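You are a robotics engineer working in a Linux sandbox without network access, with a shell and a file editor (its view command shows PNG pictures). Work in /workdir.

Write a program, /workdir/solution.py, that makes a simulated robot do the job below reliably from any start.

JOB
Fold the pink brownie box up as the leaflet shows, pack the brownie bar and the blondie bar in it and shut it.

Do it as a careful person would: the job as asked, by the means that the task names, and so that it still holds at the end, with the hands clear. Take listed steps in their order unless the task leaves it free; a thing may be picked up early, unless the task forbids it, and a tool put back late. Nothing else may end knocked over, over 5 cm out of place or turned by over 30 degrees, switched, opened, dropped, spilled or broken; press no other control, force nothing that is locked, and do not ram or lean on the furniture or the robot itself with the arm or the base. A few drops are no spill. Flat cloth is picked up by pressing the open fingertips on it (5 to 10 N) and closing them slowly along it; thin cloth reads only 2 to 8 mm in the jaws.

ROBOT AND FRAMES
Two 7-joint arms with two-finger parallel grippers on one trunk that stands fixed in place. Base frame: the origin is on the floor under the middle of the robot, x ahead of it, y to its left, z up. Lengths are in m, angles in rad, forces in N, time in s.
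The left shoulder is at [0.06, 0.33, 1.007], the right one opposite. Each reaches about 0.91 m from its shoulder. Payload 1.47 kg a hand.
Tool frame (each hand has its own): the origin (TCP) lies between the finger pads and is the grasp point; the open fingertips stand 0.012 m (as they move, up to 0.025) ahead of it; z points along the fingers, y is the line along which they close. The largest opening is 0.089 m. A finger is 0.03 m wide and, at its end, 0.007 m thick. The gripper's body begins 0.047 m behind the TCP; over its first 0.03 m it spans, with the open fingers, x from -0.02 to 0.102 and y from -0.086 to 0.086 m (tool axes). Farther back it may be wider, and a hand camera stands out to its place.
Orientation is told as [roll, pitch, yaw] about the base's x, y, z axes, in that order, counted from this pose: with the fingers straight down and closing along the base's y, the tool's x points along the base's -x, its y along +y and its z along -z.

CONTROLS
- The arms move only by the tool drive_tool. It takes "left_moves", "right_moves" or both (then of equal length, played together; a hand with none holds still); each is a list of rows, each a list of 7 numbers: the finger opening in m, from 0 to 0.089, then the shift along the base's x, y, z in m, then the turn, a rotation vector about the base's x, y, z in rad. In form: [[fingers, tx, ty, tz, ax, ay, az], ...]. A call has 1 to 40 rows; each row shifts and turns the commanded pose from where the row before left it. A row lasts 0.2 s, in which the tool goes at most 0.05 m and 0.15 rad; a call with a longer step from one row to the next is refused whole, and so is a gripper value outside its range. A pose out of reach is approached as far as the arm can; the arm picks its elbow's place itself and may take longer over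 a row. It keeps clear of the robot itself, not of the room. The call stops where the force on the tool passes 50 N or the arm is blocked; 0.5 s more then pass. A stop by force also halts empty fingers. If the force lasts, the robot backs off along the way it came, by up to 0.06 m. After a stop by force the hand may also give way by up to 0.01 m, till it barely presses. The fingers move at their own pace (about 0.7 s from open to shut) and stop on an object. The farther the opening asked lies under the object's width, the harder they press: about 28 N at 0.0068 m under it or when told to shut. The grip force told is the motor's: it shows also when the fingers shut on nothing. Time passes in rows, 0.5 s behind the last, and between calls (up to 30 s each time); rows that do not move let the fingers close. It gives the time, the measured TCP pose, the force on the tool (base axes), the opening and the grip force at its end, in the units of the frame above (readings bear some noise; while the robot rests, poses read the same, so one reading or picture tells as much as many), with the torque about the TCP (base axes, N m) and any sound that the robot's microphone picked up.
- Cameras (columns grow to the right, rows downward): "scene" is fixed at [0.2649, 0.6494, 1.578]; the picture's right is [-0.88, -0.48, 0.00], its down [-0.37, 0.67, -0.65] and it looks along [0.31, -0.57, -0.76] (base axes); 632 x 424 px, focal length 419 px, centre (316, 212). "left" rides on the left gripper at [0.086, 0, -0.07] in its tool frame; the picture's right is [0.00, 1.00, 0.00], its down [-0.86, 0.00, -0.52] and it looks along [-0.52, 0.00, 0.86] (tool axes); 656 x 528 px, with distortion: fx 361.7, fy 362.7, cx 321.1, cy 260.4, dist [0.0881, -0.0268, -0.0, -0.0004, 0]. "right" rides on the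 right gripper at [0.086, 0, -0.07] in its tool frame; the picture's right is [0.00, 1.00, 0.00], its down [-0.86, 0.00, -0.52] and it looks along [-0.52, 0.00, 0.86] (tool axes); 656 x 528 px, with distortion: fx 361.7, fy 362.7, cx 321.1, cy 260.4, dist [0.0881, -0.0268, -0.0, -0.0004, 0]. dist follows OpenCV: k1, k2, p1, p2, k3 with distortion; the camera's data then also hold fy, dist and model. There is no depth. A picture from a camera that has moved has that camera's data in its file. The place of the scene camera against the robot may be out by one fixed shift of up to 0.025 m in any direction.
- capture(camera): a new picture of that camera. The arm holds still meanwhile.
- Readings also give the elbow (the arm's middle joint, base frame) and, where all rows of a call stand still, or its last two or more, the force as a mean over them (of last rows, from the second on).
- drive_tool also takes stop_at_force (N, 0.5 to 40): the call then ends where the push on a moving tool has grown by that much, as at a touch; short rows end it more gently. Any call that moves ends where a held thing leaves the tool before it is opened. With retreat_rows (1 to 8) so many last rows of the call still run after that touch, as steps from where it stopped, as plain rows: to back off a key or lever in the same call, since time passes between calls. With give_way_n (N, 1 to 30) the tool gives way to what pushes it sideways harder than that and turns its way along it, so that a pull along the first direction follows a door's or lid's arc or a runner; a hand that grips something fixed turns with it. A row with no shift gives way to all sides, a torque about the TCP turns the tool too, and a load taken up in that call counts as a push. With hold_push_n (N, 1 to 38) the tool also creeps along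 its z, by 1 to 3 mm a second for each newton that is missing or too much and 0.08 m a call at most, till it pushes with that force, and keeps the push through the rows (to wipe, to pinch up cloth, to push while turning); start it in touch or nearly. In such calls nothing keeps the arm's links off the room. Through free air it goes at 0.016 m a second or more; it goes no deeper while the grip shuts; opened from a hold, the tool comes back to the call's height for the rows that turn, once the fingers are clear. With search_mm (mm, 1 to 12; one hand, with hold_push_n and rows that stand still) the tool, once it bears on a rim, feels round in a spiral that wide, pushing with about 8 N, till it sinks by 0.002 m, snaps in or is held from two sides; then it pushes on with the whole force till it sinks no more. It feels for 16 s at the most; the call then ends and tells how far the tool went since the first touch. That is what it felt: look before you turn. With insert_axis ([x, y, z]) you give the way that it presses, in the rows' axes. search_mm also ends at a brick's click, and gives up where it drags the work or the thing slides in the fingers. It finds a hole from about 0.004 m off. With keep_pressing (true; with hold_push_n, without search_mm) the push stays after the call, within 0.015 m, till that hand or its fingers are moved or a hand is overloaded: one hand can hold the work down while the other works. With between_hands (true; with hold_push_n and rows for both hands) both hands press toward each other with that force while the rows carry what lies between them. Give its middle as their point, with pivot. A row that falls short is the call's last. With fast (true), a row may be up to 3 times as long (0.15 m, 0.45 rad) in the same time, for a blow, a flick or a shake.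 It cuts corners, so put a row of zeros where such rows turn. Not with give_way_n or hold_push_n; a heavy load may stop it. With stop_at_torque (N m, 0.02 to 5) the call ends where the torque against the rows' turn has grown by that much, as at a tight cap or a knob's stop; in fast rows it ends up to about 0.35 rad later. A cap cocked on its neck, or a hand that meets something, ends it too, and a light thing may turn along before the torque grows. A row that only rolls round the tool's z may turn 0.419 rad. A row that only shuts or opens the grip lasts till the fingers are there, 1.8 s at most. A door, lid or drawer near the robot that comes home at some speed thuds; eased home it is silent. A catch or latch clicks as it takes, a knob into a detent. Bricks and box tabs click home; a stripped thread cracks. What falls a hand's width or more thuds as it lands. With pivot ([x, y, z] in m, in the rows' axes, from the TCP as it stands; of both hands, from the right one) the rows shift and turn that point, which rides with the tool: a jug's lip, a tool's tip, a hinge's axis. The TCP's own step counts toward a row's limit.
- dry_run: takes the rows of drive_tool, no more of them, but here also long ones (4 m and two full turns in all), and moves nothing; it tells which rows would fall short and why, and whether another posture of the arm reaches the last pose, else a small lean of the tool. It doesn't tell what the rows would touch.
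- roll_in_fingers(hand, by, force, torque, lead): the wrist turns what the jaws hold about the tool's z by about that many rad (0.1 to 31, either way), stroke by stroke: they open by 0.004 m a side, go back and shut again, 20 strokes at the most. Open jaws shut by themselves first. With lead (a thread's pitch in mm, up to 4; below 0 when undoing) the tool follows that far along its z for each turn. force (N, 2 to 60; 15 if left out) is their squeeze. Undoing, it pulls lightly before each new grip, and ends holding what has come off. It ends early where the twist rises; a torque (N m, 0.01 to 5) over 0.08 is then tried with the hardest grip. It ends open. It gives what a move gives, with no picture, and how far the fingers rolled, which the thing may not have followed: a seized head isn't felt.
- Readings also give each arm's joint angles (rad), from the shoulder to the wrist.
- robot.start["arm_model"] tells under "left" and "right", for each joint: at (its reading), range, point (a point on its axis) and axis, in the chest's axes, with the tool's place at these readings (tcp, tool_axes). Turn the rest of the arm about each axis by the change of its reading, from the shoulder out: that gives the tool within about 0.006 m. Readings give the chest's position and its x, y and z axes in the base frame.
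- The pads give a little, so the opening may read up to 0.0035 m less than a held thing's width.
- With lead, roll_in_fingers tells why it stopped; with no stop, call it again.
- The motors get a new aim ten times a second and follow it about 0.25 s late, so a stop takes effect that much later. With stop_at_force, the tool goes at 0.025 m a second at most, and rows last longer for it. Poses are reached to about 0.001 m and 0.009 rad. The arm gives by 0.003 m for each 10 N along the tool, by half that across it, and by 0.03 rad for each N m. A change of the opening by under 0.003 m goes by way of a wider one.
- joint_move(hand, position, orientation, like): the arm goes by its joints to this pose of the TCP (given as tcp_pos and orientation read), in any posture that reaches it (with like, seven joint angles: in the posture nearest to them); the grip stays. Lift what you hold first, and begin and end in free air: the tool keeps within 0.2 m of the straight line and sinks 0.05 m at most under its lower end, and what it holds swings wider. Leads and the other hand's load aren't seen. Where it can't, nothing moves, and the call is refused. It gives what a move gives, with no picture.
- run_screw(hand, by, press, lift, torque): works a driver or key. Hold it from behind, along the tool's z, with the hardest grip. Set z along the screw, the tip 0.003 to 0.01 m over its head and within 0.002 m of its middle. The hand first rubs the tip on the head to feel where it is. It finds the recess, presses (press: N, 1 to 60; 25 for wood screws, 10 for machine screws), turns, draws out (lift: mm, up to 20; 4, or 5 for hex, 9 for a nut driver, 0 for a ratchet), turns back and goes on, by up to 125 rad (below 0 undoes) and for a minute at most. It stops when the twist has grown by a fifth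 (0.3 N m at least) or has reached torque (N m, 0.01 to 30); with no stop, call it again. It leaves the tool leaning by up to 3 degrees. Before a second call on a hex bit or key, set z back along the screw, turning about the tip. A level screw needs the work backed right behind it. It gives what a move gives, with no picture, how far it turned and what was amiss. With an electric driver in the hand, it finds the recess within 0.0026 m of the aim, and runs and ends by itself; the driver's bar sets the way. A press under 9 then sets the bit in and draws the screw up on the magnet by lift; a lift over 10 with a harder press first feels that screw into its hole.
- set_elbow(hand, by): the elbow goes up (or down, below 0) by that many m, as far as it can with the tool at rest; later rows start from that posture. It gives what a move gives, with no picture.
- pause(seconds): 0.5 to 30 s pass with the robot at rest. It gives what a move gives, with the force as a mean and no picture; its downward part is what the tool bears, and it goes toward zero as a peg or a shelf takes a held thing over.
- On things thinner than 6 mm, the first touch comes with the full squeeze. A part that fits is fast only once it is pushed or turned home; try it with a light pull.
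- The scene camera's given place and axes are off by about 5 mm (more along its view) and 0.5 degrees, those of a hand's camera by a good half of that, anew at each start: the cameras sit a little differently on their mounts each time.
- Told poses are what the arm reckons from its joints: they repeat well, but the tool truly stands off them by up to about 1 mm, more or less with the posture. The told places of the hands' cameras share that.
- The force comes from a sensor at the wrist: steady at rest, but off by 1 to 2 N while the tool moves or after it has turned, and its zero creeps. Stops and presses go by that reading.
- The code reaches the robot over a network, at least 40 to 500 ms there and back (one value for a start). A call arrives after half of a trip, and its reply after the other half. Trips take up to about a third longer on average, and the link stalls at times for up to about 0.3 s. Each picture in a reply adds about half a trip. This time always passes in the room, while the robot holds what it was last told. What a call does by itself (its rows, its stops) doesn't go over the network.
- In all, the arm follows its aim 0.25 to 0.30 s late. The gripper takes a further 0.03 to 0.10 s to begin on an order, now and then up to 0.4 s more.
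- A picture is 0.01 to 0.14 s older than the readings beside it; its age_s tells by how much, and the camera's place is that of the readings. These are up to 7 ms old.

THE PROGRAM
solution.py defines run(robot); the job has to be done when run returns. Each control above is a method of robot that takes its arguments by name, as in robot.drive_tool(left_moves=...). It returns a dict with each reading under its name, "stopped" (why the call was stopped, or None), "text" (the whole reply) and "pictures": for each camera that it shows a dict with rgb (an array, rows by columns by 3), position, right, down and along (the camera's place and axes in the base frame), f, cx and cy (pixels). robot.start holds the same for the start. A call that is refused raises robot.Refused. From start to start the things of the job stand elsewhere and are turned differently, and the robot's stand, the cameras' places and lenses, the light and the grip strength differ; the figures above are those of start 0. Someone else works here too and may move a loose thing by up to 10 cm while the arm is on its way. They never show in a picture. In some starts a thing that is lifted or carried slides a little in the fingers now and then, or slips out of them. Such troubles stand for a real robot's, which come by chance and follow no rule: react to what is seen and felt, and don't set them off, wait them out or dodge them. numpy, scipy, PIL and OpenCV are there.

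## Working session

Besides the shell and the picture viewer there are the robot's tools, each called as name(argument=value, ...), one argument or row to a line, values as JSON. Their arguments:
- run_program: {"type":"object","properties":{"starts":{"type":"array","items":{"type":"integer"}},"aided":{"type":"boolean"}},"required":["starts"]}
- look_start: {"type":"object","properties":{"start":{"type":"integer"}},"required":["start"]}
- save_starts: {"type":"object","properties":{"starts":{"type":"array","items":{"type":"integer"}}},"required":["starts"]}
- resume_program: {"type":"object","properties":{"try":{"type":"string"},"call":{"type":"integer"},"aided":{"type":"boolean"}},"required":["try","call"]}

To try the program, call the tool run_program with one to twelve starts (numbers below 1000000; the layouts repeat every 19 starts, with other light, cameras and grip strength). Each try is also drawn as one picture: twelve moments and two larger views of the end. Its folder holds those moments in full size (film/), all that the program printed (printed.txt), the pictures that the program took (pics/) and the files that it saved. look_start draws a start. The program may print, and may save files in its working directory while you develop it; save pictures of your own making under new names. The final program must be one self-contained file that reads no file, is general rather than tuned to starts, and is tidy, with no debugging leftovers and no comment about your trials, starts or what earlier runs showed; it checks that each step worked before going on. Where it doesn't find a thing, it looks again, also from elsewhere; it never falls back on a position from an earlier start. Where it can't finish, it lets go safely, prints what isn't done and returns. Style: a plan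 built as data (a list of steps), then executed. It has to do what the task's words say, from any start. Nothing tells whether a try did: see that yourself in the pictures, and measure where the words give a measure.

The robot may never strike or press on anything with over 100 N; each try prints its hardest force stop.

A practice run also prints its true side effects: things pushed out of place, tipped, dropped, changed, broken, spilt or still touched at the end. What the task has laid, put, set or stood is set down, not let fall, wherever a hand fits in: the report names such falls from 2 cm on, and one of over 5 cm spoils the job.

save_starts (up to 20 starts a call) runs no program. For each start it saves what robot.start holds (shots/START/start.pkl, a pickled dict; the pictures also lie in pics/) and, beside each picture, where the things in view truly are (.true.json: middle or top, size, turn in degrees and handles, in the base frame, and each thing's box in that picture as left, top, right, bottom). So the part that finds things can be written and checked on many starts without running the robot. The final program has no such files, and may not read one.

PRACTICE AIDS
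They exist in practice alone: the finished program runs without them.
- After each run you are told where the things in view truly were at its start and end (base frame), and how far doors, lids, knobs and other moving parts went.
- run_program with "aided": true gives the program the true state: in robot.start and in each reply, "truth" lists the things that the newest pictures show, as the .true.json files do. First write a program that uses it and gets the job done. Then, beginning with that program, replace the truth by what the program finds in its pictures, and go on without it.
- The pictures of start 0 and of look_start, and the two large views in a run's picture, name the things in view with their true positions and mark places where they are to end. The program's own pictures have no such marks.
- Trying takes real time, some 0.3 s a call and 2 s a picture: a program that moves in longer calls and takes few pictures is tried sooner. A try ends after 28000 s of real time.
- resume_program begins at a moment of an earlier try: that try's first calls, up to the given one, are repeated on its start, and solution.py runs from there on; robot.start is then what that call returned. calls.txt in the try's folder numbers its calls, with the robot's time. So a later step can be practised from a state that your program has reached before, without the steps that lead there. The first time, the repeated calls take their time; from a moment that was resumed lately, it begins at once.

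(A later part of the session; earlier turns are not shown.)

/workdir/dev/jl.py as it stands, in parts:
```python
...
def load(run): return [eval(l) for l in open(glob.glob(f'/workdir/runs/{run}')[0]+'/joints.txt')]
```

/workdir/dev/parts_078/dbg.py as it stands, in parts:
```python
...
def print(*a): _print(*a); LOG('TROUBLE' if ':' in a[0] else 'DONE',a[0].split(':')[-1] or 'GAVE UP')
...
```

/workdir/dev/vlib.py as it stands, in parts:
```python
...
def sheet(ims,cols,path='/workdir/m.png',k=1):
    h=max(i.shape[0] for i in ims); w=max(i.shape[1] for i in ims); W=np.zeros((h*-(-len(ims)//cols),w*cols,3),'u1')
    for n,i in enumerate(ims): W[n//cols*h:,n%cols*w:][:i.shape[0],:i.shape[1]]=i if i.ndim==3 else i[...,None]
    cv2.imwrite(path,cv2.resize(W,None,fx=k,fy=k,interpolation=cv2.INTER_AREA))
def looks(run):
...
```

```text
truly, parts that move: pink brownie box left side turns from 90 (shut) to 0 (open) degrees: -0 at the start, -0 to 134.2 on the way, 89.2 at the end; pink brownie box left front ear turns from 90 (shut) to 0 (open) degrees: -0 at the start, -0.2 to 161.6 on the way, 89.6 at the end; pink brownie box left back ear turns from 90 (shut) to 0 (open) degrees: 0 at the start, -0.1 to 160.3 on the way, 91.4 at the end; pink brownie box front wall turns from 90 (shut) to 0 (open) degrees: -0 at the start, -0 to 90.6 on the way, 89.4 at the end; pink brownie box wall top turns from 90 (shut) to 0 (open) degrees: -0 at the start, -0 to 97.3 on the way, 88.3 at the end; pink brownie box inner wall turns from 90 (shut) to 0 (open) degrees: 0 at the start, 0 to 110.9 on the way, 90.8 at the end; pink brownie box back wall turns from 90 (shut) to 0 (open) degrees: -0 at the start, -0.1 to 90.6 on the way, 90.6 at the end; pink brownie box left lid wing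 turns from 90 (shut) to 0 (open) degrees: 0 at the start, 0 to 107 on the way, 87.7 at the end
done

start 79: the program ran to its end; ended at 503 s after 279 calls; force stops 0; side effects: none; picture: runs/081_start79/film.png
truly, at the start (base frame, m): pink brownie box middle [0.606, 0.125, 0.785], turned -25.0 degrees; brownie bar middle [0.682, -0.148, 0.8], turned 123.0 degrees; pink brownie box inside top [0.607, 0.126, 0.787], turned -25.0 degrees; blondie bar middle [0.607, -0.197, 0.8], turned 123.0 degrees; pink brownie box inner wall middle [0.539, -0.02, 0.785], turned to 0.0 degrees (shut 90.0, open 0.0); pink brownie box left front ear middle [0.47, 0.07, 0.785], turned to -0.0 degrees (shut 90.0, open 0.0); pink brownie box wall top middle [0.55, 0.004, 0.785], turned to -0.0 degrees (shut 90.0, open 0.0); serving slab middle [0.644, -0.173, 0.787], turned 123.0 degrees; pink brownie box left side middle [0.515, 0.167, 0.785], turned to -0.0 degrees (shut 90.0, open 0.0); pink brownie box front wall middle [0.562, 0.029, 0.785], turned to -0.0 degrees (shut 90.0, open 0.0); pink brownie box right front ear middle [0.652, -0.015, 0.785], turned to -0.0 degrees (shut 90.0, open 0.0); pink brownie box left back ear middle [0.559, 0.263, 0.785], turned to 0.0 degrees (shut 90.0, open 0.0); pink brownie box back wall middle [0.651, 0.221, 0.785], turned to -0.0 degrees (shut 90.0, open 0.0)
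truly, at the end (base frame, m): pink brownie box middle [0.497, 0.095, 0.785], turned -2.0 degrees; pink brownie box inside top [0.497, 0.096, 0.787], turned -2.0 degrees; pink brownie box wall top middle [0.494, 0.016, 0.833], turned to 91.0 degrees (shut 90.0, open 0.0); pink brownie box front wall middle [0.494, 0.013, 0.809], turned to 89.4 degrees (shut 90.0, open 0.0); pink brownie box inner wall middle [0.495, 0.02, 0.809], turned to 88.2 degrees (shut 90.0, open 0.0); pink brownie box left front ear middle [0.447, 0.018, 0.809], turned to 89.6 degrees (shut 90.0, open 0.0); pink brownie box lid flap middle [0.495, 0.023, 0.81], turned to 89.9 degrees (shut 90.0, open 0.0); pink brownie box lid middle [0.498, 0.099, 0.831], turned to 90.8 degrees (shut 90.0, open 0.0); pink brownie box left lid wing middle [0.425, 0.099, 0.813], turned to 87.7 degrees (shut 90.0, open 0.0); pink brownie box left side middle [0.421, 0.098, 0.809], turned to 89.3 degrees (shut 90.0, open 0.0); pink brownie box right lid wing middle [0.57, 0.094, 0.813], turned to 87.7 degrees (shut 90.0, open 0.0); pink brownie box right side middle [0.574, 0.092, 0.809], turned to 89.3 degrees (shut 90.0, open 0.0); pink brownie box back wall middle [0.501, 0.176, 0.809], turned to 90.5 degrees (shut 90.0, open 0.0); serving slab middle [0.644, -0.173, 0.787], turned 123.0 degrees
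truly, parts that move: pink brownie box inner wall turns from 90 (shut) to 0 (open) degrees: 0 at the start, 0 to 110.6 on the way, 88.2 at the end; pink brownie box left front ear turns from 90 (shut) to 0 (open) degrees: -0 at the start, -0.7 to 160.1 on the way, 89.6 at the end; pink brownie box wall top turns from 90 (shut) to 0 (open) degrees: -0 at the start, -0 to 98.2 on the way, 91 at the end; pink brownie box left side turns from 90 (shut) to 0 (open) degrees: -0 at the start, -0 to 134.5 on the way, 89.3 at the end; pink brownie box front wall turns from 90 (shut) to 0 (open) degrees: -0 at the start, -0.1 to 90.5 on the way, 89.4 at the end; pink brownie box right front ear turns from 90 (shut) to 0 (open) degrees: -0 at the start, -0.2 to 158.9 on the way, 89.6 at the end; pink brownie box left back ear turns from 90 (shut) to 0 (open) degrees: 0 at the start, -0.7 to 158.9 on the way, 90.5 at the end; pink brownie box back wall turns from 90 (shut) to 0 (open) degrees: -0 at the start, -0.1 to 90.6 on the way, 90.5 at the end
done

start 80: the program ran to its end; ended at 575 s after 282 calls; force stops 0; side effects: none; picture: runs/081_start80/film.png
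truly, at the start (base frame, m): pink brownie box middle [0.489, 0.17, 0.785], turned 35.0 degrees; brownie bar middle [0.477, -0.096, 0.8], turned -85.0 degrees; pink brownie box inside top [0.488, 0.171, 0.787], turned 35.0 degrees; blondie bar middle [0.567, -0.088, 0.8], turned -85.0 degrees; serving slab middle [0.522, -0.092, 0.787], turned -85.0 degrees; pink brownie box back wall middle [0.429, 0.256, 0.785], turned to -0.0 degrees (shut 90.0, open 0.0); pink brownie box left front ear middle [0.468, 0.024, 0.785], turned to -0.0 degrees (shut 90.0, open 0.0); pink brownie box left back ear middle [0.346, 0.198, 0.785], turned to 0.0 degrees (shut 90.0, open 0.0); pink brownie box lid middle [0.371, 0.339, 0.785], turned to -0.0 degrees (shut 90.0, open 0.0); pink brownie box left side middle [0.407, 0.112, 0.785], turned to 0.0 degrees (shut 90.0, open 0.0); pink brownie box left lid wing middle [0.295, 0.289, 0.785], turned to 0.0 degrees (shut 90.0, open 0.0); pink brownie box right back ear middle [0.511, 0.313, 0.785], turned to 0.0 degrees (shut 90.0, open 0.0); pink brownie box inner wall middle [0.581, 0.038, 0.785], turned to -0.0 degrees (shut 90.0, open 0.0); pink brownie box wall top middle [0.565, 0.06, 0.785], turned to -0.0 degrees (shut 90.0, open 0.0); pink brownie box right side middle [0.572, 0.227, 0.785], turned to -0.0 degrees (shut 90.0, open 0.0); pink brownie box right lid wing middle [0.443, 0.393, 0.785], turned to 0.0 degrees (shut 90.0, open 0.0)
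truly, at the end (base frame, m): pink brownie box middle [0.496, 0.095, 0.785], turned -3.0 degrees; pink brownie box inside top [0.496, 0.097, 0.787], turned -3.0 degrees; pink brownie box wall top middle [0.492, 0.017, 0.833], turned to 91.2 degrees (shut 90.0, open 0.0); pink brownie box front wall middle [0.491, 0.013, 0.809], turned to 89.4 degrees (shut 90.0, open 0.0); pink brownie box lid flap middle [0.492, 0.024, 0.81], turned to 90.2 degrees (shut 90.0, open 0.0); pink brownie box inner wall middle [0.492, 0.021, 0.809], turned to 87.9 degrees (shut 90.0, open 0.0); pink brownie box left front ear middle [0.444, 0.02, 0.809], turned to 89.6 degrees (shut 90.0, open 0.0); pink brownie box lid middle [0.496, 0.1, 0.832], turned to 90.6 degrees (shut 90.0, open 0.0); serving slab middle [0.522, -0.092, 0.787], turned -85.0 degrees; pink brownie box left lid wing middle [0.423, 0.101, 0.813], turned to 87.7 degrees (shut 90.0, open 0.0); pink brownie box left side middle [0.419, 0.099, 0.809], turned to 89.3 degrees (shut 90.0, open 0.0); pink brownie box right lid wing middle [0.569, 0.093, 0.813], turned to 87.7 degrees (shut 90.0, open 0.0); pink brownie box right side middle [0.573, 0.091, 0.809], turned to 89.3 degrees (shut 90.0, open 0.0); pink brownie box back wall middle [0.5, 0.176, 0.809], turned to 90.5 degrees (shut 90.0, open 0.0); leaflet middle [0.887, 0.039, 0.916], turned -94.0 degrees
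truly, parts that move: pink brownie box back wall turns from 90 (shut) to 0 (open) degrees: -0 at the start, -0.1 to 90.6 on the way, 90.5 at the end; pink brownie box left front ear turns from 90 (shut) to 0 (open) degrees: -0 at the start, -1.2 to 155.7 on the way, 89.6 at the end; pink brownie box left back ear turns from 90 (shut) to 0 (open) degrees: 0 at the start, -1.2 to 157 on the way, 90 at the end; pink brownie box lid turns from 90 (shut) to 0 (open) degrees: -0 at the start, -0.8 to 90.6 on the way, 90.6 at the end; pink brownie box left side turns from 90 (shut) to 0 (open) degrees: 0 at the start, 0 to 134.9 on the way, 89.3 at the end; pink brownie box left lid wing turns from 90 (shut) to 0 (open) degrees: 0 at the start, 0 to 106.4 on the way, 87.7 at the end; pink brownie box right back ear turns from 90 (shut) to 0 (open) degrees: 0 at the start, 0 to 163.6 on the way, 93.5 at the end; pink brownie box inner wall turns from 90 (shut) to 0 (open) degrees: -0 at the start, -0 to 109.7 on the way, 87.9 at the end
done

start 81: the program ran to its end; ended at 581 s after 273 calls; force stops 0; side effects: none; picture: runs/081_start81/film.png
truly, at the start (base frame, m): pink brownie box middle [0.471, 0.205, 0.785], turned 3.0 degrees; brownie bar middle [0.664, -0.125, 0.8], turned 72.0 degrees; pink brownie box inside top [0.471, 0.207, 0.787], turned 3.0 degrees; blondie bar middle [0.579, -0.098, 0.8], turned 72.0 degrees; pink brownie box left side middle [0.371, 0.201, 0.785], turned to 0.0 degrees (shut 90.0, open 0.0); pink brownie box left back ear middle [0.366, 0.306, 0.785], turned to 0.0 degrees (shut 90.0, open 0.0); pink brownie box back wall middle [0.467, 0.311, 0.785], turned to -0.0 degrees (shut 90.0, open 0.0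); pink brownie box left front ear middle [0.376, 0.093, 0.785], turned to -0.0 degrees (shut 90.0, open 0.0); pink brownie box front wall middle [0.476, 0.1, 0.785], turned to -0.0 degrees (shut 90.0, open 0.0); pink brownie box wall top middle [0.478, 0.072, 0.785], turned to -0.0 degrees (shut 90.0, open 0.0); pink brownie box right side middle [0.572, 0.21, 0.785], turned to -0.0 degrees (shut 90.0, open 0.0); serving slab middle [0.622, -0.112, 0.787], turned 72.0 degrees; pink brownie box right back ear middle [0.567, 0.315, 0.785], turned to 0.0 degrees (shut 90.0, open 0.0); pink brownie box inner wall middle [0.479, 0.045, 0.785], turned to 0.0 degrees (shut 90.0, open 0.0); pink brownie box left lid wing middle [0.372, 0.41, 0.785], turned to 0.0 degrees (shut 90.0, open 0.0); pink brownie box lid middle [0.462, 0.411, 0.785], turned to 0.0 degrees (shut 90.0, open 0.0)
truly, at the end (base frame, m): pink brownie box middle [0.496, 0.092, 0.785], turned -1.0 degrees; pink brownie box inside top [0.496, 0.094, 0.787], turned -1.0 degrees; pink brownie box wall top middle [0.494, 0.014, 0.833], turned to 90.1 degrees (shut 90.0, open 0.0); pink brownie box front wall middle [0.494, 0.011, 0.809], turned to 89.4 degrees (shut 90.0, open 0.0); pink brownie box left front ear middle [0.447, 0.015, 0.809], turned to 89.6 degrees (shut 90.0, open 0.0); pink brownie box lid flap middle [0.494, 0.021, 0.811], turned to 89.9 degrees (shut 90.0, open 0.0); pink brownie box inner wall middle [0.494, 0.018, 0.809], turned to 89.0 degrees (shut 90.0, open 0.0); pink brownie box lid middle [0.496, 0.097, 0.832], turned to 90.4 degrees (shut 90.0, open 0.0); pink brownie box left lid wing middle [0.424, 0.096, 0.813], turned to 87.7 degrees (shut 90.0, open 0.0); pink brownie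 box left side middle [0.42, 0.094, 0.809], turned to 89.2 degrees (shut 90.0, open 0.0); pink brownie box right lid wing middle [0.569, 0.092, 0.813], turned to 87.7 degrees (shut 90.0, open 0.0); pink brownie box right side middle [0.573, 0.09, 0.809], turned to 89.2 degrees (shut 90.0, open 0.0); pink brownie box back wall middle [0.498, 0.174, 0.809], turned to 90.5 degrees (shut 90.0, open 0.0); serving slab middle [0.622, -0.112, 0.787], turned 72.0 degrees; leaflet middle [0.879, 0.035, 0.916], turned -94.0 degrees
truly, parts that move: pink brownie box left side turns from 90 (shut) to 0 (open) degrees: 0 at the start, 0 to 134.2 on the way, 89.2 at the end; pink brownie box left back ear turns from 90 (shut) to 0 (open) degrees: 0 at the start, -0.1 to 159.6 on the way, 91.2 at the end; pink brownie box back wall turns from 90 (shut) to 0 (open) degrees: -0 at the start, -0.3 to 90.6 on the way, 90.5 at the end; pink brownie box left front ear turns from 90 (shut) to 0 (open) degrees: -0 at the start, -0.1 to 165.1 on the way, 89.6 at the end; pink brownie box front wall turns from 90 (shut) to 0 (open) degrees: -0 at the start, -0 to 90.5 on the way, 89.4 at the end; pink brownie box wall top turns from 90 (shut) to 0 (open) degrees: -0 at the start, -0 to 98.4 on the way, 90.1 at the end; pink brownie box right side turns from 90 (shut) to 0 (open) degrees: -0 at the start, -0 to 134.2 on the way, 89.2 at the end; pink brownie box right back ear turns from 90 (shut) to 0 (open) degrees: 0 at the start, -0.2 to 159.6 on the way, 91.3 at the end
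done

start 82: the program ran to its end; ended at 525 s after 281 calls; force stops 0; side effects: none; picture: runs/081_start82/film.png
truly, at the start (base frame, m): pink brownie box middle [0.65, 0.122, 0.785], turned 11.0 degrees; brownie bar middle [0.602, -0.159, 0.8], turned -93.0 degrees; pink brownie box inside top [0.649, 0.124, 0.787], turned 11.0 degrees; blondie bar middle [0.692, -0.163, 0.8], turned -93.0 degrees; pink brownie box left back ear middle [0.531, 0.206, 0.785], turned to 0.0 degrees (shut 90.0, open 0.0); pink brownie box left side middle [0.551, 0.103, 0.785], turned to -0.0 degrees (shut 90.0, open 0.0); pink brownie box left lid wing middle [0.52, 0.31, 0.785], turned to 0.0 degrees (shut 90.0, open 0.0); pink brownie box back wall middle [0.629, 0.226, 0.785], turned to -0.0 degrees (shut 90.0, open 0.0); pink brownie box left front ear middle [0.572, -0.003, 0.785], turned to -0.0 degrees (shut 90.0, open 0.0); pink brownie box lid middle [0.61, 0.325, 0.785], turned to 0.0 degrees (shut 90.0, open 0.0); pink brownie box front wall middle [0.67, 0.018, 0.785], turned to -0.0 degrees (shut 90.0, open 0.0); pink brownie box wall top middle [0.675, -0.009, 0.785], turned to -0.0 degrees (shut 90.0, open 0.0); pink brownie box right back ear middle [0.728, 0.245, 0.785], turned to 0.0 degrees (shut 90.0, open 0.0); pink brownie box lid flap middle [0.591, 0.419, 0.785], turned to 0.0 degrees (shut 90.0, open 0.0); pink brownie box inner wall middle [0.68, -0.035, 0.785], turned to 0.0 degrees (shut 90.0, open 0.0); pink brownie box right side middle [0.748, 0.141, 0.785], turned to -0.0 degrees (shut 90.0, open 0.0)
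truly, at the end (base frame, m): pink brownie box middle [0.496, 0.098, 0.785], turned -2.0 degrees; pink brownie box inside top [0.496, 0.1, 0.787], turned -2.0 degrees; pink brownie box wall top middle [0.493, 0.019, 0.833], turned to 89.2 degrees (shut 90.0, open 0.0); pink brownie box front wall middle [0.493, 0.016, 0.809], turned to 89.4 degrees (shut 90.0, open 0.0); pink brownie box lid flap middle [0.494, 0.026, 0.811], turned to 90.0 degrees (shut 90.0, open 0.0); pink brownie box inner wall middle [0.493, 0.023, 0.809], turned to 89.9 degrees (shut 90.0, open 0.0); pink brownie box left front ear middle [0.446, 0.021, 0.809], turned to 89.6 degrees (shut 90.0, open 0.0); pink brownie box lid middle [0.497, 0.102, 0.832], turned to 90.4 degrees (shut 90.0, open 0.0); pink brownie box left lid wing middle [0.424, 0.102, 0.813], turned to 87.7 degrees (shut 90.0, open 0.0); pink brownie box left side middle [0.42, 0.101, 0.809], turned to 89.2 degrees (shut 90.0, open 0.0); pink brownie box right lid wing middle [0.569, 0.097, 0.813], turned to 87.7 degrees (shut 90.0, open 0.0); pink brownie box right side middle [0.573, 0.095, 0.809], turned to 89.3 degrees (shut 90.0, open 0.0); pink brownie box back wall middle [0.499, 0.179, 0.809], turned to 90.6 degrees (shut 90.0, open 0.0); serving slab middle [0.647, -0.161, 0.787], turned -93.0 degrees
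truly, parts that move: pink brownie box left back ear turns from 90 (shut) to 0 (open) degrees: 0 at the start, -2 to 159.2 on the way, 90.9 at the end; pink brownie box left side turns from 90 (shut) to 0 (open) degrees: -0 at the start, -0 to 135.3 on the way, 89.2 at the end; pink brownie box left lid wing turns from 90 (shut) to 0 (open) degrees: 0 at the start, 0 to 106.6 on the way, 87.7 at the end; pink brownie box back wall turns from 90 (shut) to 0 (open) degrees: -0 at the start, -0.1 to 90.6 on the way, 90.6 at the end; pink brownie box left front ear turns from 90 (shut) to 0 (open) degrees: -0 at the start, -2 to 155.6 on the way, 89.6 at the end; pink brownie box lid turns from 90 (shut) to 0 (open) degrees: 0 at the start, -0.9 to 90.4 on the way, 90.4 at the end; pink brownie box front wall turns from 90 (shut) to 0 (open) degrees: -0 at the start, -0 to 90.6 on the way, 89.4 at the end; pink brownie box wall top turns from 90 (shut) to 0 (open) degrees: -0 at the start, -0 to 98.3 on the way, 89.2 at the end
done

start 83: the program ran to its end; ended at 616 s after 275 calls; force stops 0; side effects: none; picture: runs/081_start83/film.png
truly, at the start (base frame, m): pink brownie box middle [0.491, 0.127, 0.785], turned -8.0 degrees; brownie bar middle [0.466, -0.186, 0.8], turned 94.0 degrees; pink brownie box inside top [0.492, 0.129, 0.787], turned -8.0 degrees; blondie bar middle [0.376, -0.192, 0.8], turned 94.0 degrees; serving slab middle [0.421, -0.189, 0.787], turned 94.0 degrees; pink brownie box left side middle [0.392, 0.14, 0.785], turned to -0.0 degrees (shut 90.0, open 0.0); pink brownie box left back ear middle [0.406, 0.245, 0.785], turned to 0.0 degrees (shut 90.0, open 0.0); pink brownie box left front ear middle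 [0.377, 0.034, 0.785], turned to -0.0 degrees (shut 90.0, open 0.0); pink brownie box inner wall middle [0.47, -0.032, 0.785], turned to 0.0 degrees (shut 90.0, open 0.0); pink brownie box back wall middle [0.506, 0.232, 0.785], turned to -0.0 degrees (shut 90.0, open 0.0); pink brownie box wall top middle [0.474, -0.005, 0.785], turned to -0.0 degrees (shut 90.0, open 0.0); pink brownie box front wall middle [0.477, 0.022, 0.785], turned to -0.0 degrees (shut 90.0, open 0.0); pink brownie box left lid wing middle [0.43, 0.346, 0.785], turned to 0.0 degrees (shut 90.0, open 0.0); pink brownie box lid middle [0.519, 0.331, 0.785], turned to 0.0 degrees (shut 90.0, open 0.0); pink brownie box right side middle [0.591, 0.113, 0.785], turned to -0.0 degrees (shut 90.0, open 0.0); pink brownie box right front ear middle [0.577, 0.007, 0.785], turned to -0.0 degrees (shut 90.0, open 0.0)
truly, at the end (base frame, m): pink brownie box middle [0.476, 0.094, 0.785], turned -1.0 degrees; pink brownie box inside top [0.476, 0.096, 0.787], turned -1.0 degrees; pink brownie box wall top middle [0.475, 0.016, 0.833], turned to 90.2 degrees (shut 90.0, open 0.0); pink brownie box front wall middle [0.475, 0.012, 0.809], turned to 89.4 degrees (shut 90.0, open 0.0); pink brownie box left front ear middle [0.427, 0.016, 0.809], turned to 89.6 degrees (shut 90.0, open 0.0); pink brownie box inner wall middle [0.475, 0.019, 0.809], turned to 89.0 degrees (shut 90.0, open 0.0); pink brownie box lid flap middle [0.475, 0.023, 0.81], turned to 89.7 degrees (shut 90.0, open 0.0); pink brownie box lid middle [0.476, 0.099, 0.831], turned to 90.7 degrees (shut 90.0, open 0.0); pink brownie box left lid wing middle [0.403, 0.097, 0.813], turned to 87.7 degrees (shut 90.0, open 0.0); pink brownie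 box left side middle [0.399, 0.095, 0.809], turned to 89.3 degrees (shut 90.0, open 0.0); pink brownie box right lid wing middle [0.549, 0.095, 0.813], turned to 87.7 degrees (shut 90.0, open 0.0); pink brownie box right side middle [0.553, 0.093, 0.809], turned to 89.3 degrees (shut 90.0, open 0.0); pink brownie box back wall middle [0.477, 0.175, 0.809], turned to 90.6 degrees (shut 90.0, open 0.0); serving slab middle [0.421, -0.189, 0.787], turned 94.0 degrees; leaflet middle [0.758, 0.061, 0.916], turned -101.0 degrees
truly, parts that move: pink brownie box left side turns from 90 (shut) to 0 (open) degrees: -0 at the start, -0 to 131.6 on the way, 89.3 at the end; pink brownie box left back ear turns from 90 (shut) to 0 (open) degrees: 0 at the start, 0 to 161.2 on the way, 92.3 at the end; pink brownie box left front ear turns from 90 (shut) to 0 (open) degrees: -0 at the start, -0.1 to 157.9 on the way, 89.6 at the end; pink brownie box inner wall turns from 90 (shut) to 0 (open) degrees: 0 at the start, 0 to 106.7 on the way, 89 at the end; pink brownie box back wall turns from 90 (shut) to 0 (open) degrees: -0 at the start, -0.1 to 90.6 on the way, 90.6 at the end; pink brownie box wall top turns from 90 (shut) to 0 (open) degrees: -0 at the start, -0 to 97.9 on the way, 90.2 at the end; pink brownie box front wall turns from 90 (shut) to 0 (open) degrees: -0 at the start, -0 to 90.6 on the way, 89.4 at the end; pink brownie box left lid wing turns from 90 (shut) to 0 (open) degrees: 0 at the start, 0 to 106.1 on the way, 87.7 at the end
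done

start 84: the program ran to its end; ended at 496 s after 276 calls; force stops 0; side effects: none; picture: runs/081_start84/film.png
truly, at the start (base frame, m): pink brownie box middle [0.483, 0.143, 0.785], turned 6.0 degrees; brownie bar middle [0.514, -0.141, 0.8], turned -82.0 degrees; pink brownie box inside top [0.483, 0.145, 0.787], turned 6.0 degrees; blondie bar middle [0.603, -0.129, 0.8], turned -82.0 degrees; pink brownie box left side middle [0.383, 0.132, 0.785], turned to -0.0 degrees (shut 90.0, open 0.0); pink brownie box back wall middle [0.471, 0.249, 0.785], turned to -0.0 degrees (shut 90.0, open 0.0); pink brownie box left back ear middle [0.372, 0.237, 0.785], turned to 0.0 degrees (shut 90.0, open 0.0); pink brownie box front wall middle [0.495, 0.038, 0.785], turned to -0.0 degrees (shut 90.0, open 0.0); pink brownie box left front ear middle [0.396, 0.025, 0.785], turned to -0.0 degrees (shut 90.0, open 0.0); pink brownie box right side middle [0.583, 0.155, 0.785], turned to -0.0 degrees (shut 90.0, open 0.0); pink brownie box wall top middle [0.498, 0.011, 0.785], turned to -0.0 degrees (shut 90.0, open 0.0); serving slab middle [0.559, -0.135, 0.787], turned -82.0 degrees; pink brownie box right back ear middle [0.571, 0.259, 0.785], turned to 0.0 degrees (shut 90.0, open 0.0); pink brownie box inner wall middle [0.501, -0.016, 0.785], turned to 0.0 degrees (shut 90.0, open 0.0); pink brownie box right front ear middle [0.595, 0.048, 0.785], turned to -0.0 degrees (shut 90.0, open 0.0); pink brownie box lid middle [0.46, 0.348, 0.785], turned to 0.0 degrees (shut 90.0, open 0.0)
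truly, at the end (base frame, m): pink brownie box middle [0.495, 0.095, 0.785], turned -3.0 degrees; pink brownie box inside top [0.495, 0.097, 0.787], turned -3.0 degrees; pink brownie box wall top middle [0.491, 0.017, 0.833], turned to 91.8 degrees (shut 90.0, open 0.0); pink brownie box front wall middle [0.491, 0.013, 0.809], turned to 89.4 degrees (shut 90.0, open 0.0); pink brownie box lid flap middle [0.491, 0.024, 0.811], turned to 89.9 degrees (shut 90.0, open 0.0); pink brownie box inner wall middle [0.491, 0.021, 0.809], turned to 87.4 degrees (shut 90.0, open 0.0); pink brownie box left front ear middle [0.444, 0.019, 0.809], turned to 89.6 degrees (shut 90.0, open 0.0); pink brownie box lid middle [0.495, 0.1, 0.832], turned to 90.4 degrees (shut 90.0, open 0.0); pink brownie box left lid wing middle [0.422, 0.1, 0.813], turned to 87.7 degrees (shut 90.0, open 0.0); pink brownie box left side middle [0.418, 0.099, 0.809], turned to 89.4 degrees (shut 90.0, open 0.0); pink brownie box right lid wing middle [0.567, 0.094, 0.813], turned to 87.7 degrees (shut 90.0, open 0.0); serving slab middle [0.559, -0.135, 0.787], turned -82.0 degrees; pink brownie box right side middle [0.571, 0.092, 0.809], turned to 89.3 degrees (shut 90.0, open 0.0); pink brownie box back wall middle [0.498, 0.176, 0.809], turned to 90.6 degrees (shut 90.0, open 0.0); leaflet middle [0.845, 0.156, 0.916], turned -79.0 degrees
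truly, parts that move: pink brownie box left side turns from 90 (shut) to 0 (open) degrees: -0 at the start, -0 to 135 on the way, 89.4 at the end; pink brownie box back wall turns from 90 (shut) to 0 (open) degrees: -0 at the start, -0.1 to 90.6 on the way, 90.6 at the end; pink brownie box left back ear turns from 90 (shut) to 0 (open) degrees: 0 at the start, -1.4 to 160.7 on the way, 91.7 at the end; pink brownie box front wall turns from 90 (shut) to 0 (open) degrees: -0 at the start, -0 to 90.6 on the way, 89.4 at the end; pink brownie box left front ear turns from 90 (shut) to 0 (open) degrees: -0 at the start, -1.4 to 157.7 on the way, 89.6 at the end; pink brownie box right side turns from 90 (shut) to 0 (open) degrees: -0 at the start, -0 to 133.8 on the way, 89.3 at the end; pink brownie box wall top turns from 90 (shut) to 0 (open) degrees: -0 at the start, -0 to 98 on the way, 91.8 at the end; pink brownie box right back ear turns from 90 (shut) to 0 (open) degrees: 0 at the start, -0.1 to 161.9 on the way, 92.3 at the end
done

start 86: the program ran to its end; ended at 518 s after 290 calls; force stops 0; side effects: none; picture: runs/081_start86/film.png
truly, at the start (base frame, m): pink brownie box middle [0.577, 0.105, 0.785], turned 26.0 degrees; brownie bar middle [0.671, -0.232, 0.8], turned 92.0 degrees; pink brownie box inside top [0.576, 0.107, 0.787], turned 26.0 degrees; blondie bar middle [0.581, -0.234, 0.8], turned 92.0 degrees; pink brownie box left back ear middle [0.441, 0.157, 0.785], turned to 0.0 degrees (shut 90.0, open 0.0); pink brownie box left side middle [0.486, 0.062, 0.785], turned to -0.0 degrees (shut 90.0, open 0.0); pink brownie box back wall middle [0.531, 0.201, 0.785], turned to -0.0 degrees (shut 90.0,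 open 0.0); pink brownie box left lid wing middle [0.405, 0.255, 0.785], turned to 0.0 degrees (shut 90.0, open 0.0); pink brownie box lid middle [0.488, 0.291, 0.785], turned to -0.0 degrees (shut 90.0, open 0.0); pink brownie box left front ear middle [0.533, -0.035, 0.785], turned to -0.0 degrees (shut 90.0, open 0.0); pink brownie box front wall middle [0.623, 0.01, 0.785], turned to -0.0 degrees (shut 90.0, open 0.0); pink brownie box right back ear middle [0.622, 0.244, 0.785], turned to 0.0 degrees (shut 90.0, open 0.0); pink brownie box right side middle [0.668, 0.149, 0.785], turned to -0.0 degrees (shut 90.0, open 0.0); pink brownie box wall top middle [0.634, -0.015, 0.785], turned to -0.0 degrees (shut 90.0, open 0.0); pink brownie box right lid wing middle [0.568, 0.333, 0.785], turned to 0.0 degrees (shut 90.0, open 0.0); pink brownie box lid flap middle [0.447, 0.378, 0.785], turned to 0.0 degrees (shut 90.0, open 0.0)
truly, at the end (base frame, m): pink brownie box middle [0.497, 0.098, 0.785], turned -2.0 degrees; pink brownie box inside top [0.497, 0.099, 0.787], turned -2.0 degrees; pink brownie box wall top middle [0.494, 0.019, 0.833], turned to 90.5 degrees (shut 90.0, open 0.0); pink brownie box front wall middle [0.494, 0.016, 0.809], turned to 89.4 degrees (shut 90.0, open 0.0); pink brownie box inner wall middle [0.494, 0.023, 0.809], turned to 88.7 degrees (shut 90.0, open 0.0); pink brownie box left front ear middle [0.447, 0.021, 0.809], turned to 89.6 degrees (shut 90.0, open 0.0); pink brownie box lid flap middle [0.494, 0.027, 0.81], turned to 90.5 degrees (shut 90.0, open 0.0); pink brownie box lid middle [0.497, 0.102, 0.831], turned to 90.8 degrees (shut 90.0, open 0.0); pink brownie box left lid wing middle [0.425, 0.102, 0.813], turned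 to 87.8 degrees (shut 90.0, open 0.0); pink brownie box left side middle [0.421, 0.101, 0.809], turned to 89.6 degrees (shut 90.0, open 0.0); pink brownie box right lid wing middle [0.57, 0.097, 0.813], turned to 87.7 degrees (shut 90.0, open 0.0); pink brownie box right side middle [0.574, 0.095, 0.809], turned to 89.4 degrees (shut 90.0, open 0.0); pink brownie box back wall middle [0.5, 0.179, 0.809], turned to 90.5 degrees (shut 90.0, open 0.0); serving slab middle [0.626, -0.233, 0.787], turned 92.0 degrees; leaflet middle [0.857, -0.043, 0.916], turned -94.0 degrees; bundled apron middle [0.565, 0.646, 0.843], turned -82.0 degrees
truly, parts that move: pink brownie box left back ear turns from 90 (shut) to 0 (open) degrees: 0 at the start, -1.9 to 159.4 on the way, 90.8 at the end; pink brownie box left side turns from 90 (shut) to 0 (open) degrees: -0 at the start, -0 to 135.3 on the way, 89.6 at the end; pink brownie box back wall turns from 90 (shut) to 0 (open) degrees: -0 at the start, -0.1 to 90.6 on the way, 90.5 at the end; pink brownie box left lid wing turns from 90 (shut) to 0 (open) degrees: 0 at the start, 0 to 106 on the way, 87.8 at the end; pink brownie box lid turns from 90 (shut) to 0 (open) degrees: -0 at the start, -0.9 to 90.8 on the way, 90.8 at the end; pink brownie box left front ear turns from 90 (shut) to 0 (open) degrees: -0 at the start, -2 to 157 on the way, 89.6 at the end; pink brownie box front wall turns from 90 (shut) to 0 (open) degrees: -0 at the start, -0 to 90.6 on the way, 89.4 at the end; pink brownie box right back ear turns from 90 (shut) to 0 (open) degrees: 0 at the start, -0.1 to 162.3 on the way, 92.5 at the end
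done

start 87: the program ran to its end; ended at 517 s after 277 calls; force stops 0; side effects: none; picture: runs/081_start87/film.png
truly, at the start (base frame, m): pink brownie box middle [0.599, 0.259, 0.785], turned -35.0 degrees; brownie bar middle [0.722, -0.091, 0.8], turned 114.0 degrees; pink brownie box inside top [0.6, 0.26, 0.787], turned -35.0 degrees; blondie bar middle [0.64, -0.128, 0.8], turned 114.0 degrees; pink brownie box left front ear middle [0.455, 0.229, 0.785], turned to -0.0 degrees (shut 90.0, open 0.0); pink brownie box wall top middle [0.523, 0.15, 0.785], turned to -0.0 degrees (shut 90.0, open 0.0); pink brownie box inner wall middle [0.507, 0.128, 0.785], turned to 0.0 degrees (shut 90.0, open 0.0); pink brownie box front wall middle [0.539, 0.172, 0.785], turned to -0.0 degrees (shut 90.0, open 0.0); pink brownie box left side middle [0.517, 0.317, 0.785], turned to -0.0 degrees (shut 90.0, open 0.0); pink brownie box right front ear middle [0.62, 0.113, 0.785], turned to -0.0 degrees (shut 90.0, open 0.0); pink brownie box left back ear middle [0.578, 0.403, 0.785], turned to 0.0 degrees (shut 90.0, open 0.0); pink brownie box right side middle [0.682, 0.201, 0.785], turned to -0.0 degrees (shut 90.0, open 0.0); pink brownie box back wall middle [0.66, 0.346, 0.785], turned to -0.0 degrees (shut 90.0, open 0.0); pink brownie box right back ear middle [0.742, 0.287, 0.785], turned to 0.0 degrees (shut 90.0, open 0.0); pink brownie box left lid wing middle [0.646, 0.482, 0.785], turned to 0.0 degrees (shut 90.0, open 0.0)
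truly, at the end (base frame, m): pink brownie box middle [0.494, 0.092, 0.785], turned -3.0 degrees; pink brownie box inside top [0.495, 0.093, 0.787], turned -3.0 degrees; pink brownie box wall top middle [0.49, 0.013, 0.833], turned to 91.1 degrees (shut 90.0, open 0.0); pink brownie box front wall middle [0.49, 0.01, 0.809], turned to 89.4 degrees (shut 90.0, open 0.0); pink brownie box left front ear middle [0.443, 0.016, 0.809], turned to 89.6 degrees (shut 90.0, open 0.0); pink brownie box inner wall middle [0.491, 0.017, 0.809], turned to 88.1 degrees (shut 90.0, open 0.0); pink brownie box lid flap middle [0.491, 0.02, 0.81], turned to 89.4 degrees (shut 90.0, open 0.0); pink brownie box lid middle [0.495, 0.096, 0.831], turned to 90.9 degrees (shut 90.0, open 0.0); pink brownie box left lid wing middle [0.422, 0.097, 0.813], turned to 87.7 degrees (shut 90.0, open 0.0); pink brownie box left side middle [0.418, 0.096, 0.809], turned to 89.3 degrees (shut 90.0, open 0.0); pink brownie box right lid wing middle [0.567, 0.09, 0.813], turned to 87.7 degrees (shut 90.0, open 0.0); pink brownie box right side middle [0.571, 0.088, 0.809], turned to 89.3 degrees (shut 90.0, open 0.0); pink brownie box back wall middle [0.499, 0.173, 0.809], turned to 90.5 degrees (shut 90.0, open 0.0); serving slab middle [0.681, -0.109, 0.787], turned 114.0 degrees
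truly, parts that move: pink brownie box left front ear turns from 90 (shut) to 0 (open) degrees: -0 at the start, -0.3 to 159.6 on the way, 89.6 at the end; pink brownie box wall top turns from 90 (shut) to 0 (open) degrees: -0 at the start, -0 to 98 on the way, 91.1 at the end; pink brownie box inner wall turns from 90 (shut) to 0 (open) degrees: 0 at the start, 0 to 110.1 on the way, 88.1 at the end; pink brownie box front wall turns from 90 (shut) to 0 (open) degrees: -0 at the start, -0.1 to 90.6 on the way, 89.4 at the end; pink brownie box left side turns from 90 (shut) to 0 (open) degrees: -0 at the start, -0 to 134.3 on the way, 89.3 at the end; pink brownie box right front ear turns from 90 (shut) to 0 (open) degrees: -0 at the start, -1 to 161 on the way, 89.6 at the end; pink brownie box left back ear turns from 90 (shut) to 0 (open) degrees: 0 at the start, -0.3 to 159.7 on the way, 91.1 at the end; pink brownie box right side turns from 90 (shut) to 0 (open) degrees: -0 at the start, -0 to 134.7 on the way, 89.3 at the end
done

start 88: the program ran to its end; ended at 520 s after 260 calls; force stops 0; side effects: none; picture: runs/081_start88/film.png
truly, at the start (base frame, m): pink brownie box middle [0.383, 0.038, 0.785], turned -8.0 degrees; brownie bar middle [0.515, -0.253, 0.8], turned 84.0 degrees; pink brownie box inside top [0.383, 0.039, 0.787], turned -8.0 degrees; blondie bar middle [0.425, -0.243, 0.8], turned 84.0 degrees; serving slab middle [0.47, -0.248, 0.787], turned 84.0 degrees; pink brownie box inner wall middle [0.361, -0.121, 0.785], turned to 0.0 degrees (shut 90.0, open 0.0); pink brownie box right side middle [0.483, 0.023, 0.785], turned to -0.0 degrees (shut 90.0, open 0.0); pink brownie box right back ear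 middle [0.497, 0.128, 0.785], turned to 0.0 degrees (shut 90.0, open 0.0); pink brownie box wall top middle [0.365, -0.094, 0.785], turned to -0.0 degrees (shut 90.0, open 0.0); pink brownie box right front ear middle [0.468, -0.083, 0.785], turned to -0.0 degrees (shut 90.0, open 0.0); pink brownie box back wall middle [0.398, 0.142, 0.785], turned to -0.0 degrees (shut 90.0, open 0.0); pink brownie box front wall middle [0.368, -0.067, 0.785], turned to -0.0 degrees (shut 90.0, open 0.0); pink brownie box right lid wing middle [0.502, 0.232, 0.785], turned to 0.0 degrees (shut 90.0, open 0.0); pink brownie box lid middle [0.412, 0.242, 0.785], turned to 0.0 degrees (shut 90.0, open 0.0); pink brownie box left front ear middle [0.269, -0.055, 0.785], turned to -0.0 degrees (shut 90.0, open 0.0); leaflet middle [0.76, -0.084, 0.916], turned -80.0 degrees
truly, at the end (base frame, m): pink brownie box middle [0.487, 0.094, 0.785], turned -4.0 degrees; pink brownie box inside top [0.487, 0.096, 0.787], turned -4.0 degrees; pink brownie box wall top middle [0.482, 0.015, 0.833], turned to 89.0 degrees (shut 90.0, open 0.0); pink brownie box front wall middle [0.482, 0.012, 0.809], turned to 89.4 degrees (shut 90.0, open 0.0); pink brownie box lid flap middle [0.482, 0.022, 0.811], turned to 90.0 degrees (shut 90.0, open 0.0); pink brownie box inner wall middle [0.482, 0.019, 0.809], turned to 90.2 degrees (shut 90.0, open 0.0); pink brownie box left front ear middle [0.434, 0.019, 0.809], turned to 89.6 degrees (shut 90.0, open 0.0); pink brownie box lid middle [0.487, 0.098, 0.832], turned to 90.3 degrees (shut 90.0, open 0.0); pink brownie box left lid wing middle [0.415, 0.1, 0.813], turned to 87.7 degrees (shut 90.0, open 0.0); pink brownie box left side middle [0.41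, 0.099, 0.809], turned to 89.2 degrees (shut 90.0, open 0.0); pink brownie box right lid wing middle [0.56, 0.091, 0.813], turned to 87.7 degrees (shut 90.0, open 0.0); pink brownie box right side middle [0.564, 0.089, 0.809], turned to 89.2 degrees (shut 90.0, open 0.0); pink brownie box back wall middle [0.493, 0.175, 0.809], turned to 90.6 degrees (shut 90.0, open 0.0); serving slab middle [0.47, -0.248, 0.787], turned 84.0 degrees; leaflet middle [0.76, -0.084, 0.916], turned -80.0 degrees; bundled apron middle [0.418, 0.652, 0.844], turned -82.0 degrees
truly, parts that move: pink brownie box inner wall turns from 90 (shut) to 0 (open) degrees: 0 at the start, 0 to 111 on the way, 90.2 at the end; pink brownie box right side turns from 90 (shut) to 0 (open) degrees: -0 at the start, -0 to 134.2 on the way, 89.2 at the end; pink brownie box right back ear turns from 90 (shut) to 0 (open) degrees: 0 at the start, -0.1 to 161.1 on the way, 91.8 at the end; pink brownie box wall top turns from 90 (shut) to 0 (open) degrees: -0 at the start, -0 to 98.2 on the way, 89 at the end; pink brownie box right front ear turns from 90 (shut) to 0 (open) degrees: -0 at the start, -0.2 to 156.4 on the way, 89.6 at the end; pink brownie box back wall turns from 90 (shut) to 0 (open) degrees: -0 at the start, -0.6 to 90.6 on the way, 90.6 at the end; pink brownie box front wall turns from 90 (shut) to 0 (open) degrees: -0 at the start, -0 to 90.6 on the way, 89.4 at the end; pink brownie box right lid wing turns from 90 (shut) to 0 (open) degrees: 0 at the start, 0 to 105 on the way, 87.7 at the end
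done
```

```bash
cd /workdir; cd dev; cp -r parts parts_081; for r in ../runs/081_*; do echo $r $(grep -c TROUBLE $r/log.txt) $(grep -c "left the tool" $r/log.txt) $(grep -c NOFIT $r/log.txt); done
cat > /tmp/b.py <<'E'
from vlib import *
ims=[]
for r in sorted(glob.glob('/workdir/runs/081_*')):
    L=looks(r.split('/')[-1]); l=[l for l in L if l['tag']=='packed'][-1]
    ims.append(cv2.putText(cv2.imread(l['files']['right']),r[-2:],(10,50),0,2,(0,0,255),3))
sheet(ims,4,k=0.5)
E
python3 - < /tmp/b.py; cd ../runs; python3 - <<'E'
from numpy import array,inf
import numpy as np,glob
class Frame:
    def __init__(s,**k): pass
for r in sorted(glob.glob('081_*')):
    L=[eval(l) for l in open(r+'/joints.txt')]
    o=[];prev=False
    for d in L:
        g=d['cmd']['right'][3]; on=30.5<g<40 and d['t']>330
        if on and not prev: o.append(f"| told{g:.0f}:")
        if on: o.append(f"{d['right_gripper_width']*1e3:.1f}/{d['right_gripper_force']:.0f}")
        prev=on
    if o: print(r[:3],r[9:],*o)
E
```

```text
../runs/081_start76 0 0 0
../runs/081_start77 0 0 0
../runs/081_start78 0 0 0
../runs/081_start79 0 0 0
../runs/081_start80 0 0 0
../runs/081_start81 0 0 0
../runs/081_start82 0 0 0
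../runs/081_start83 0 0 0
../runs/081_start84 0 0 0
../runs/081_start86 0 0 0
../runs/081_start87 0 0 0
../runs/081_start88 0 0 0
081 76 | told35: 37.5/8 37.5/7 37.5/8 37.5/7 | told38: 43.2/16 43.2/16 43.2/16 43.2/16
081 77 | told35: 37.1/7 37.1/7 37.1/7 37.1/7 | told38: 43.2/13 43.2/13 43.2/13 43.2/13
081 78 | told35: 36.7/6 36.7/6 36.7/6 36.7/6 | told38: 43.2/16 43.2/16 43.2/16 43.2/17
081 79 | told35: 37.2/7 37.2/7 37.2/6 37.2/7 | told38: 43.2/16 43.2/16 43.2/16 43.2/16
081 80 | told35: 36.5/6 36.5/6 36.5/6 36.5/6 | told38: 42.8/18 42.8/19 42.8/19 42.8/18
081 81 | told35: 36.9/5 36.9/6 36.9/6 36.9/6 | told38: 42.3/15 42.3/15 42.3/15 42.3/16
081 82 | told35: 37.6/6 37.6/7 37.6/6 37.6/6 | told38: 43.2/13 43.2/12 43.2/13 43.2/13
081 83 | told35: 37.1/7 37.1/6 37.1/7 37.1/7 | told38: 43.2/16 43.2/16 43.2/16 43.2/16
081 84 | told35: 36.4/6 36.4/7 36.4/6 36.4/6 | told38: 42.8/17 42.8/16 42.8/17 42.8/17
081 86 | told35: 37.7/6 37.7/6 37.7/6 37.7/6 | told38: 43.2/13 43.2/13 43.2/14 43.7/15
081 87 | told35: 38.0/7 38.0/6 38.0/7 38.0/6 | told38: 43.6/12 43.6/11 43.6/11 43.6/11
081 88 | told35: 36.7/6 36.7/6 36.7/6 37.2/7 | told38: 43.1/16 43.1/16 43.1/16 43.1/16
```

View /workdir/m.png

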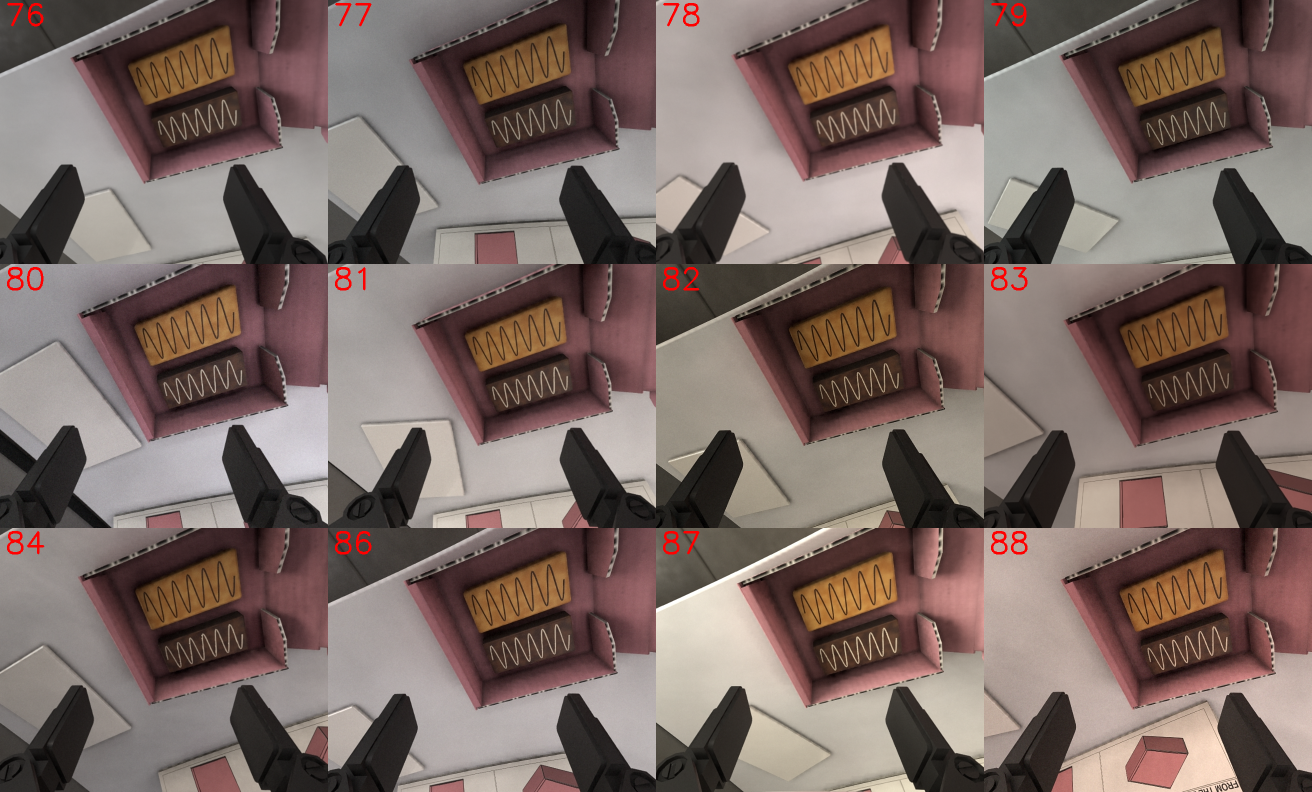

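View /workdir/runs/081_start86/film.png

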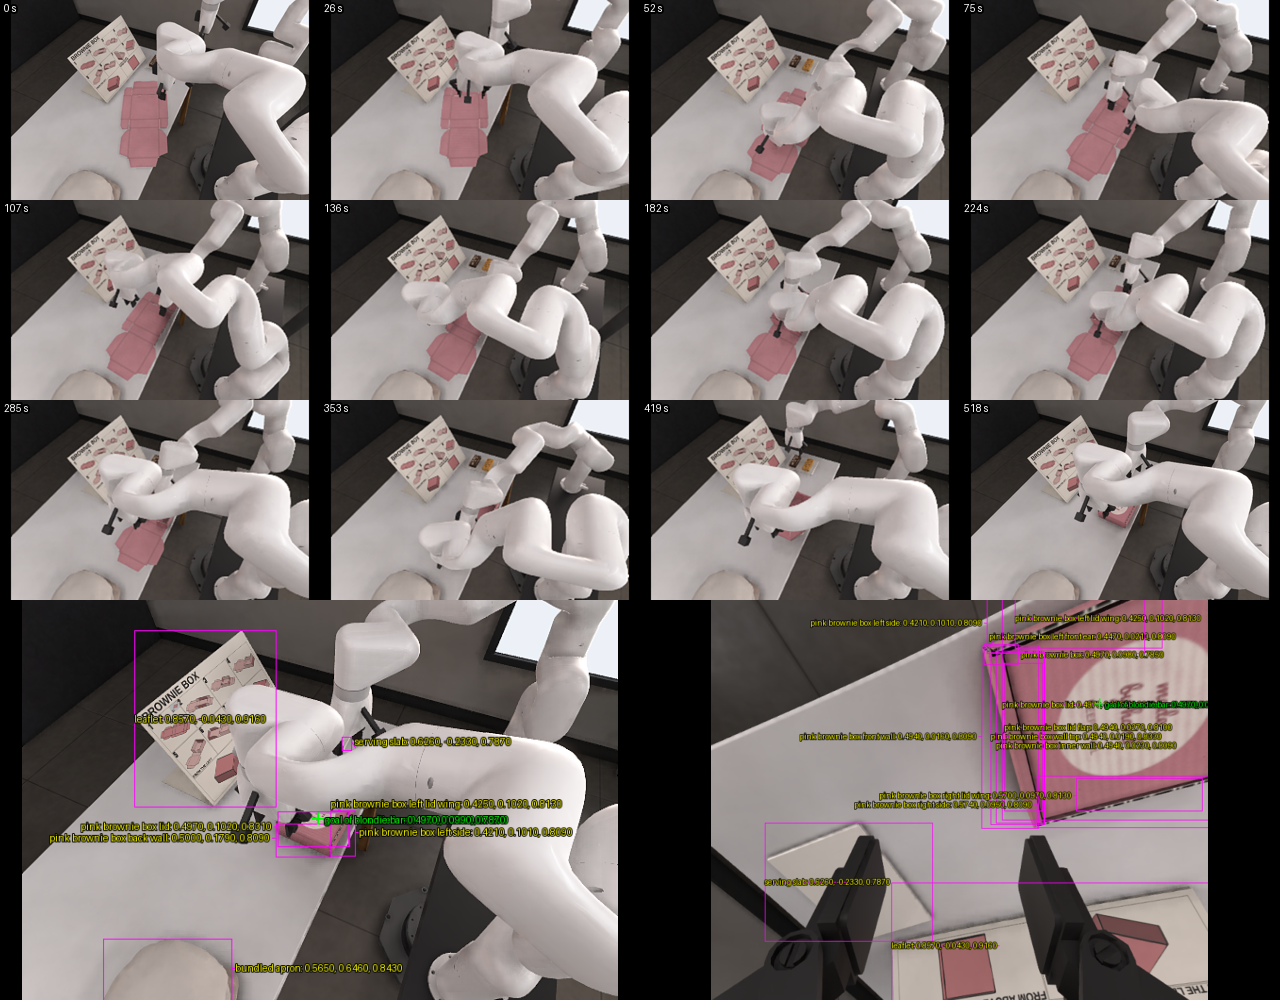

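```bash
cd /workdir; python3 - <<'E'
import json,glob,numpy as np
for s in sorted(int(x.split('/')[-1]) for x in glob.glob('shots/*')):
    T={}
    for f in glob.glob(f'shots/{s}/**/*.true.json',recursive=True):
        d=json.load(open(f)); d=d if isinstance(d,list) else d.get('things',d)
        for t in d: T[t['name']]=t
    print(s,s%19,[(n,[round(v*1e3) for v in t.get('centre',t.get('top'))],[round(v*1e3) for v in t['size']],t.get('yaw')) for n,t in T.items() if not any(k in n for k in('box','bar','slab','leaflet'))])
E
```

```text
0 0 []
1 1 []
2 2 []
3 3 []
4 4 []
5 5 []
6 6 []
7 7 []
8 8 []
9 9 []
10 10 []
11 11 []
12 12 []
13 13 []
14 14 []
15 15 []
16 16 []
17 17 []
18 18 []
100 5 []
101 6 []
102 7 []
103 8 []
104 9 []
105 10 []
106 11 []
107 12 []
108 13 [('bundled apron', [620, 765, 806], [322, 235, 45], -90.0)]
109 14 []
110 15 []
111 16 []
112 17 []
113 18 []
114 0 []
115 1 []
116 2 []
117 3 []
118 4 []
119 5 []
```

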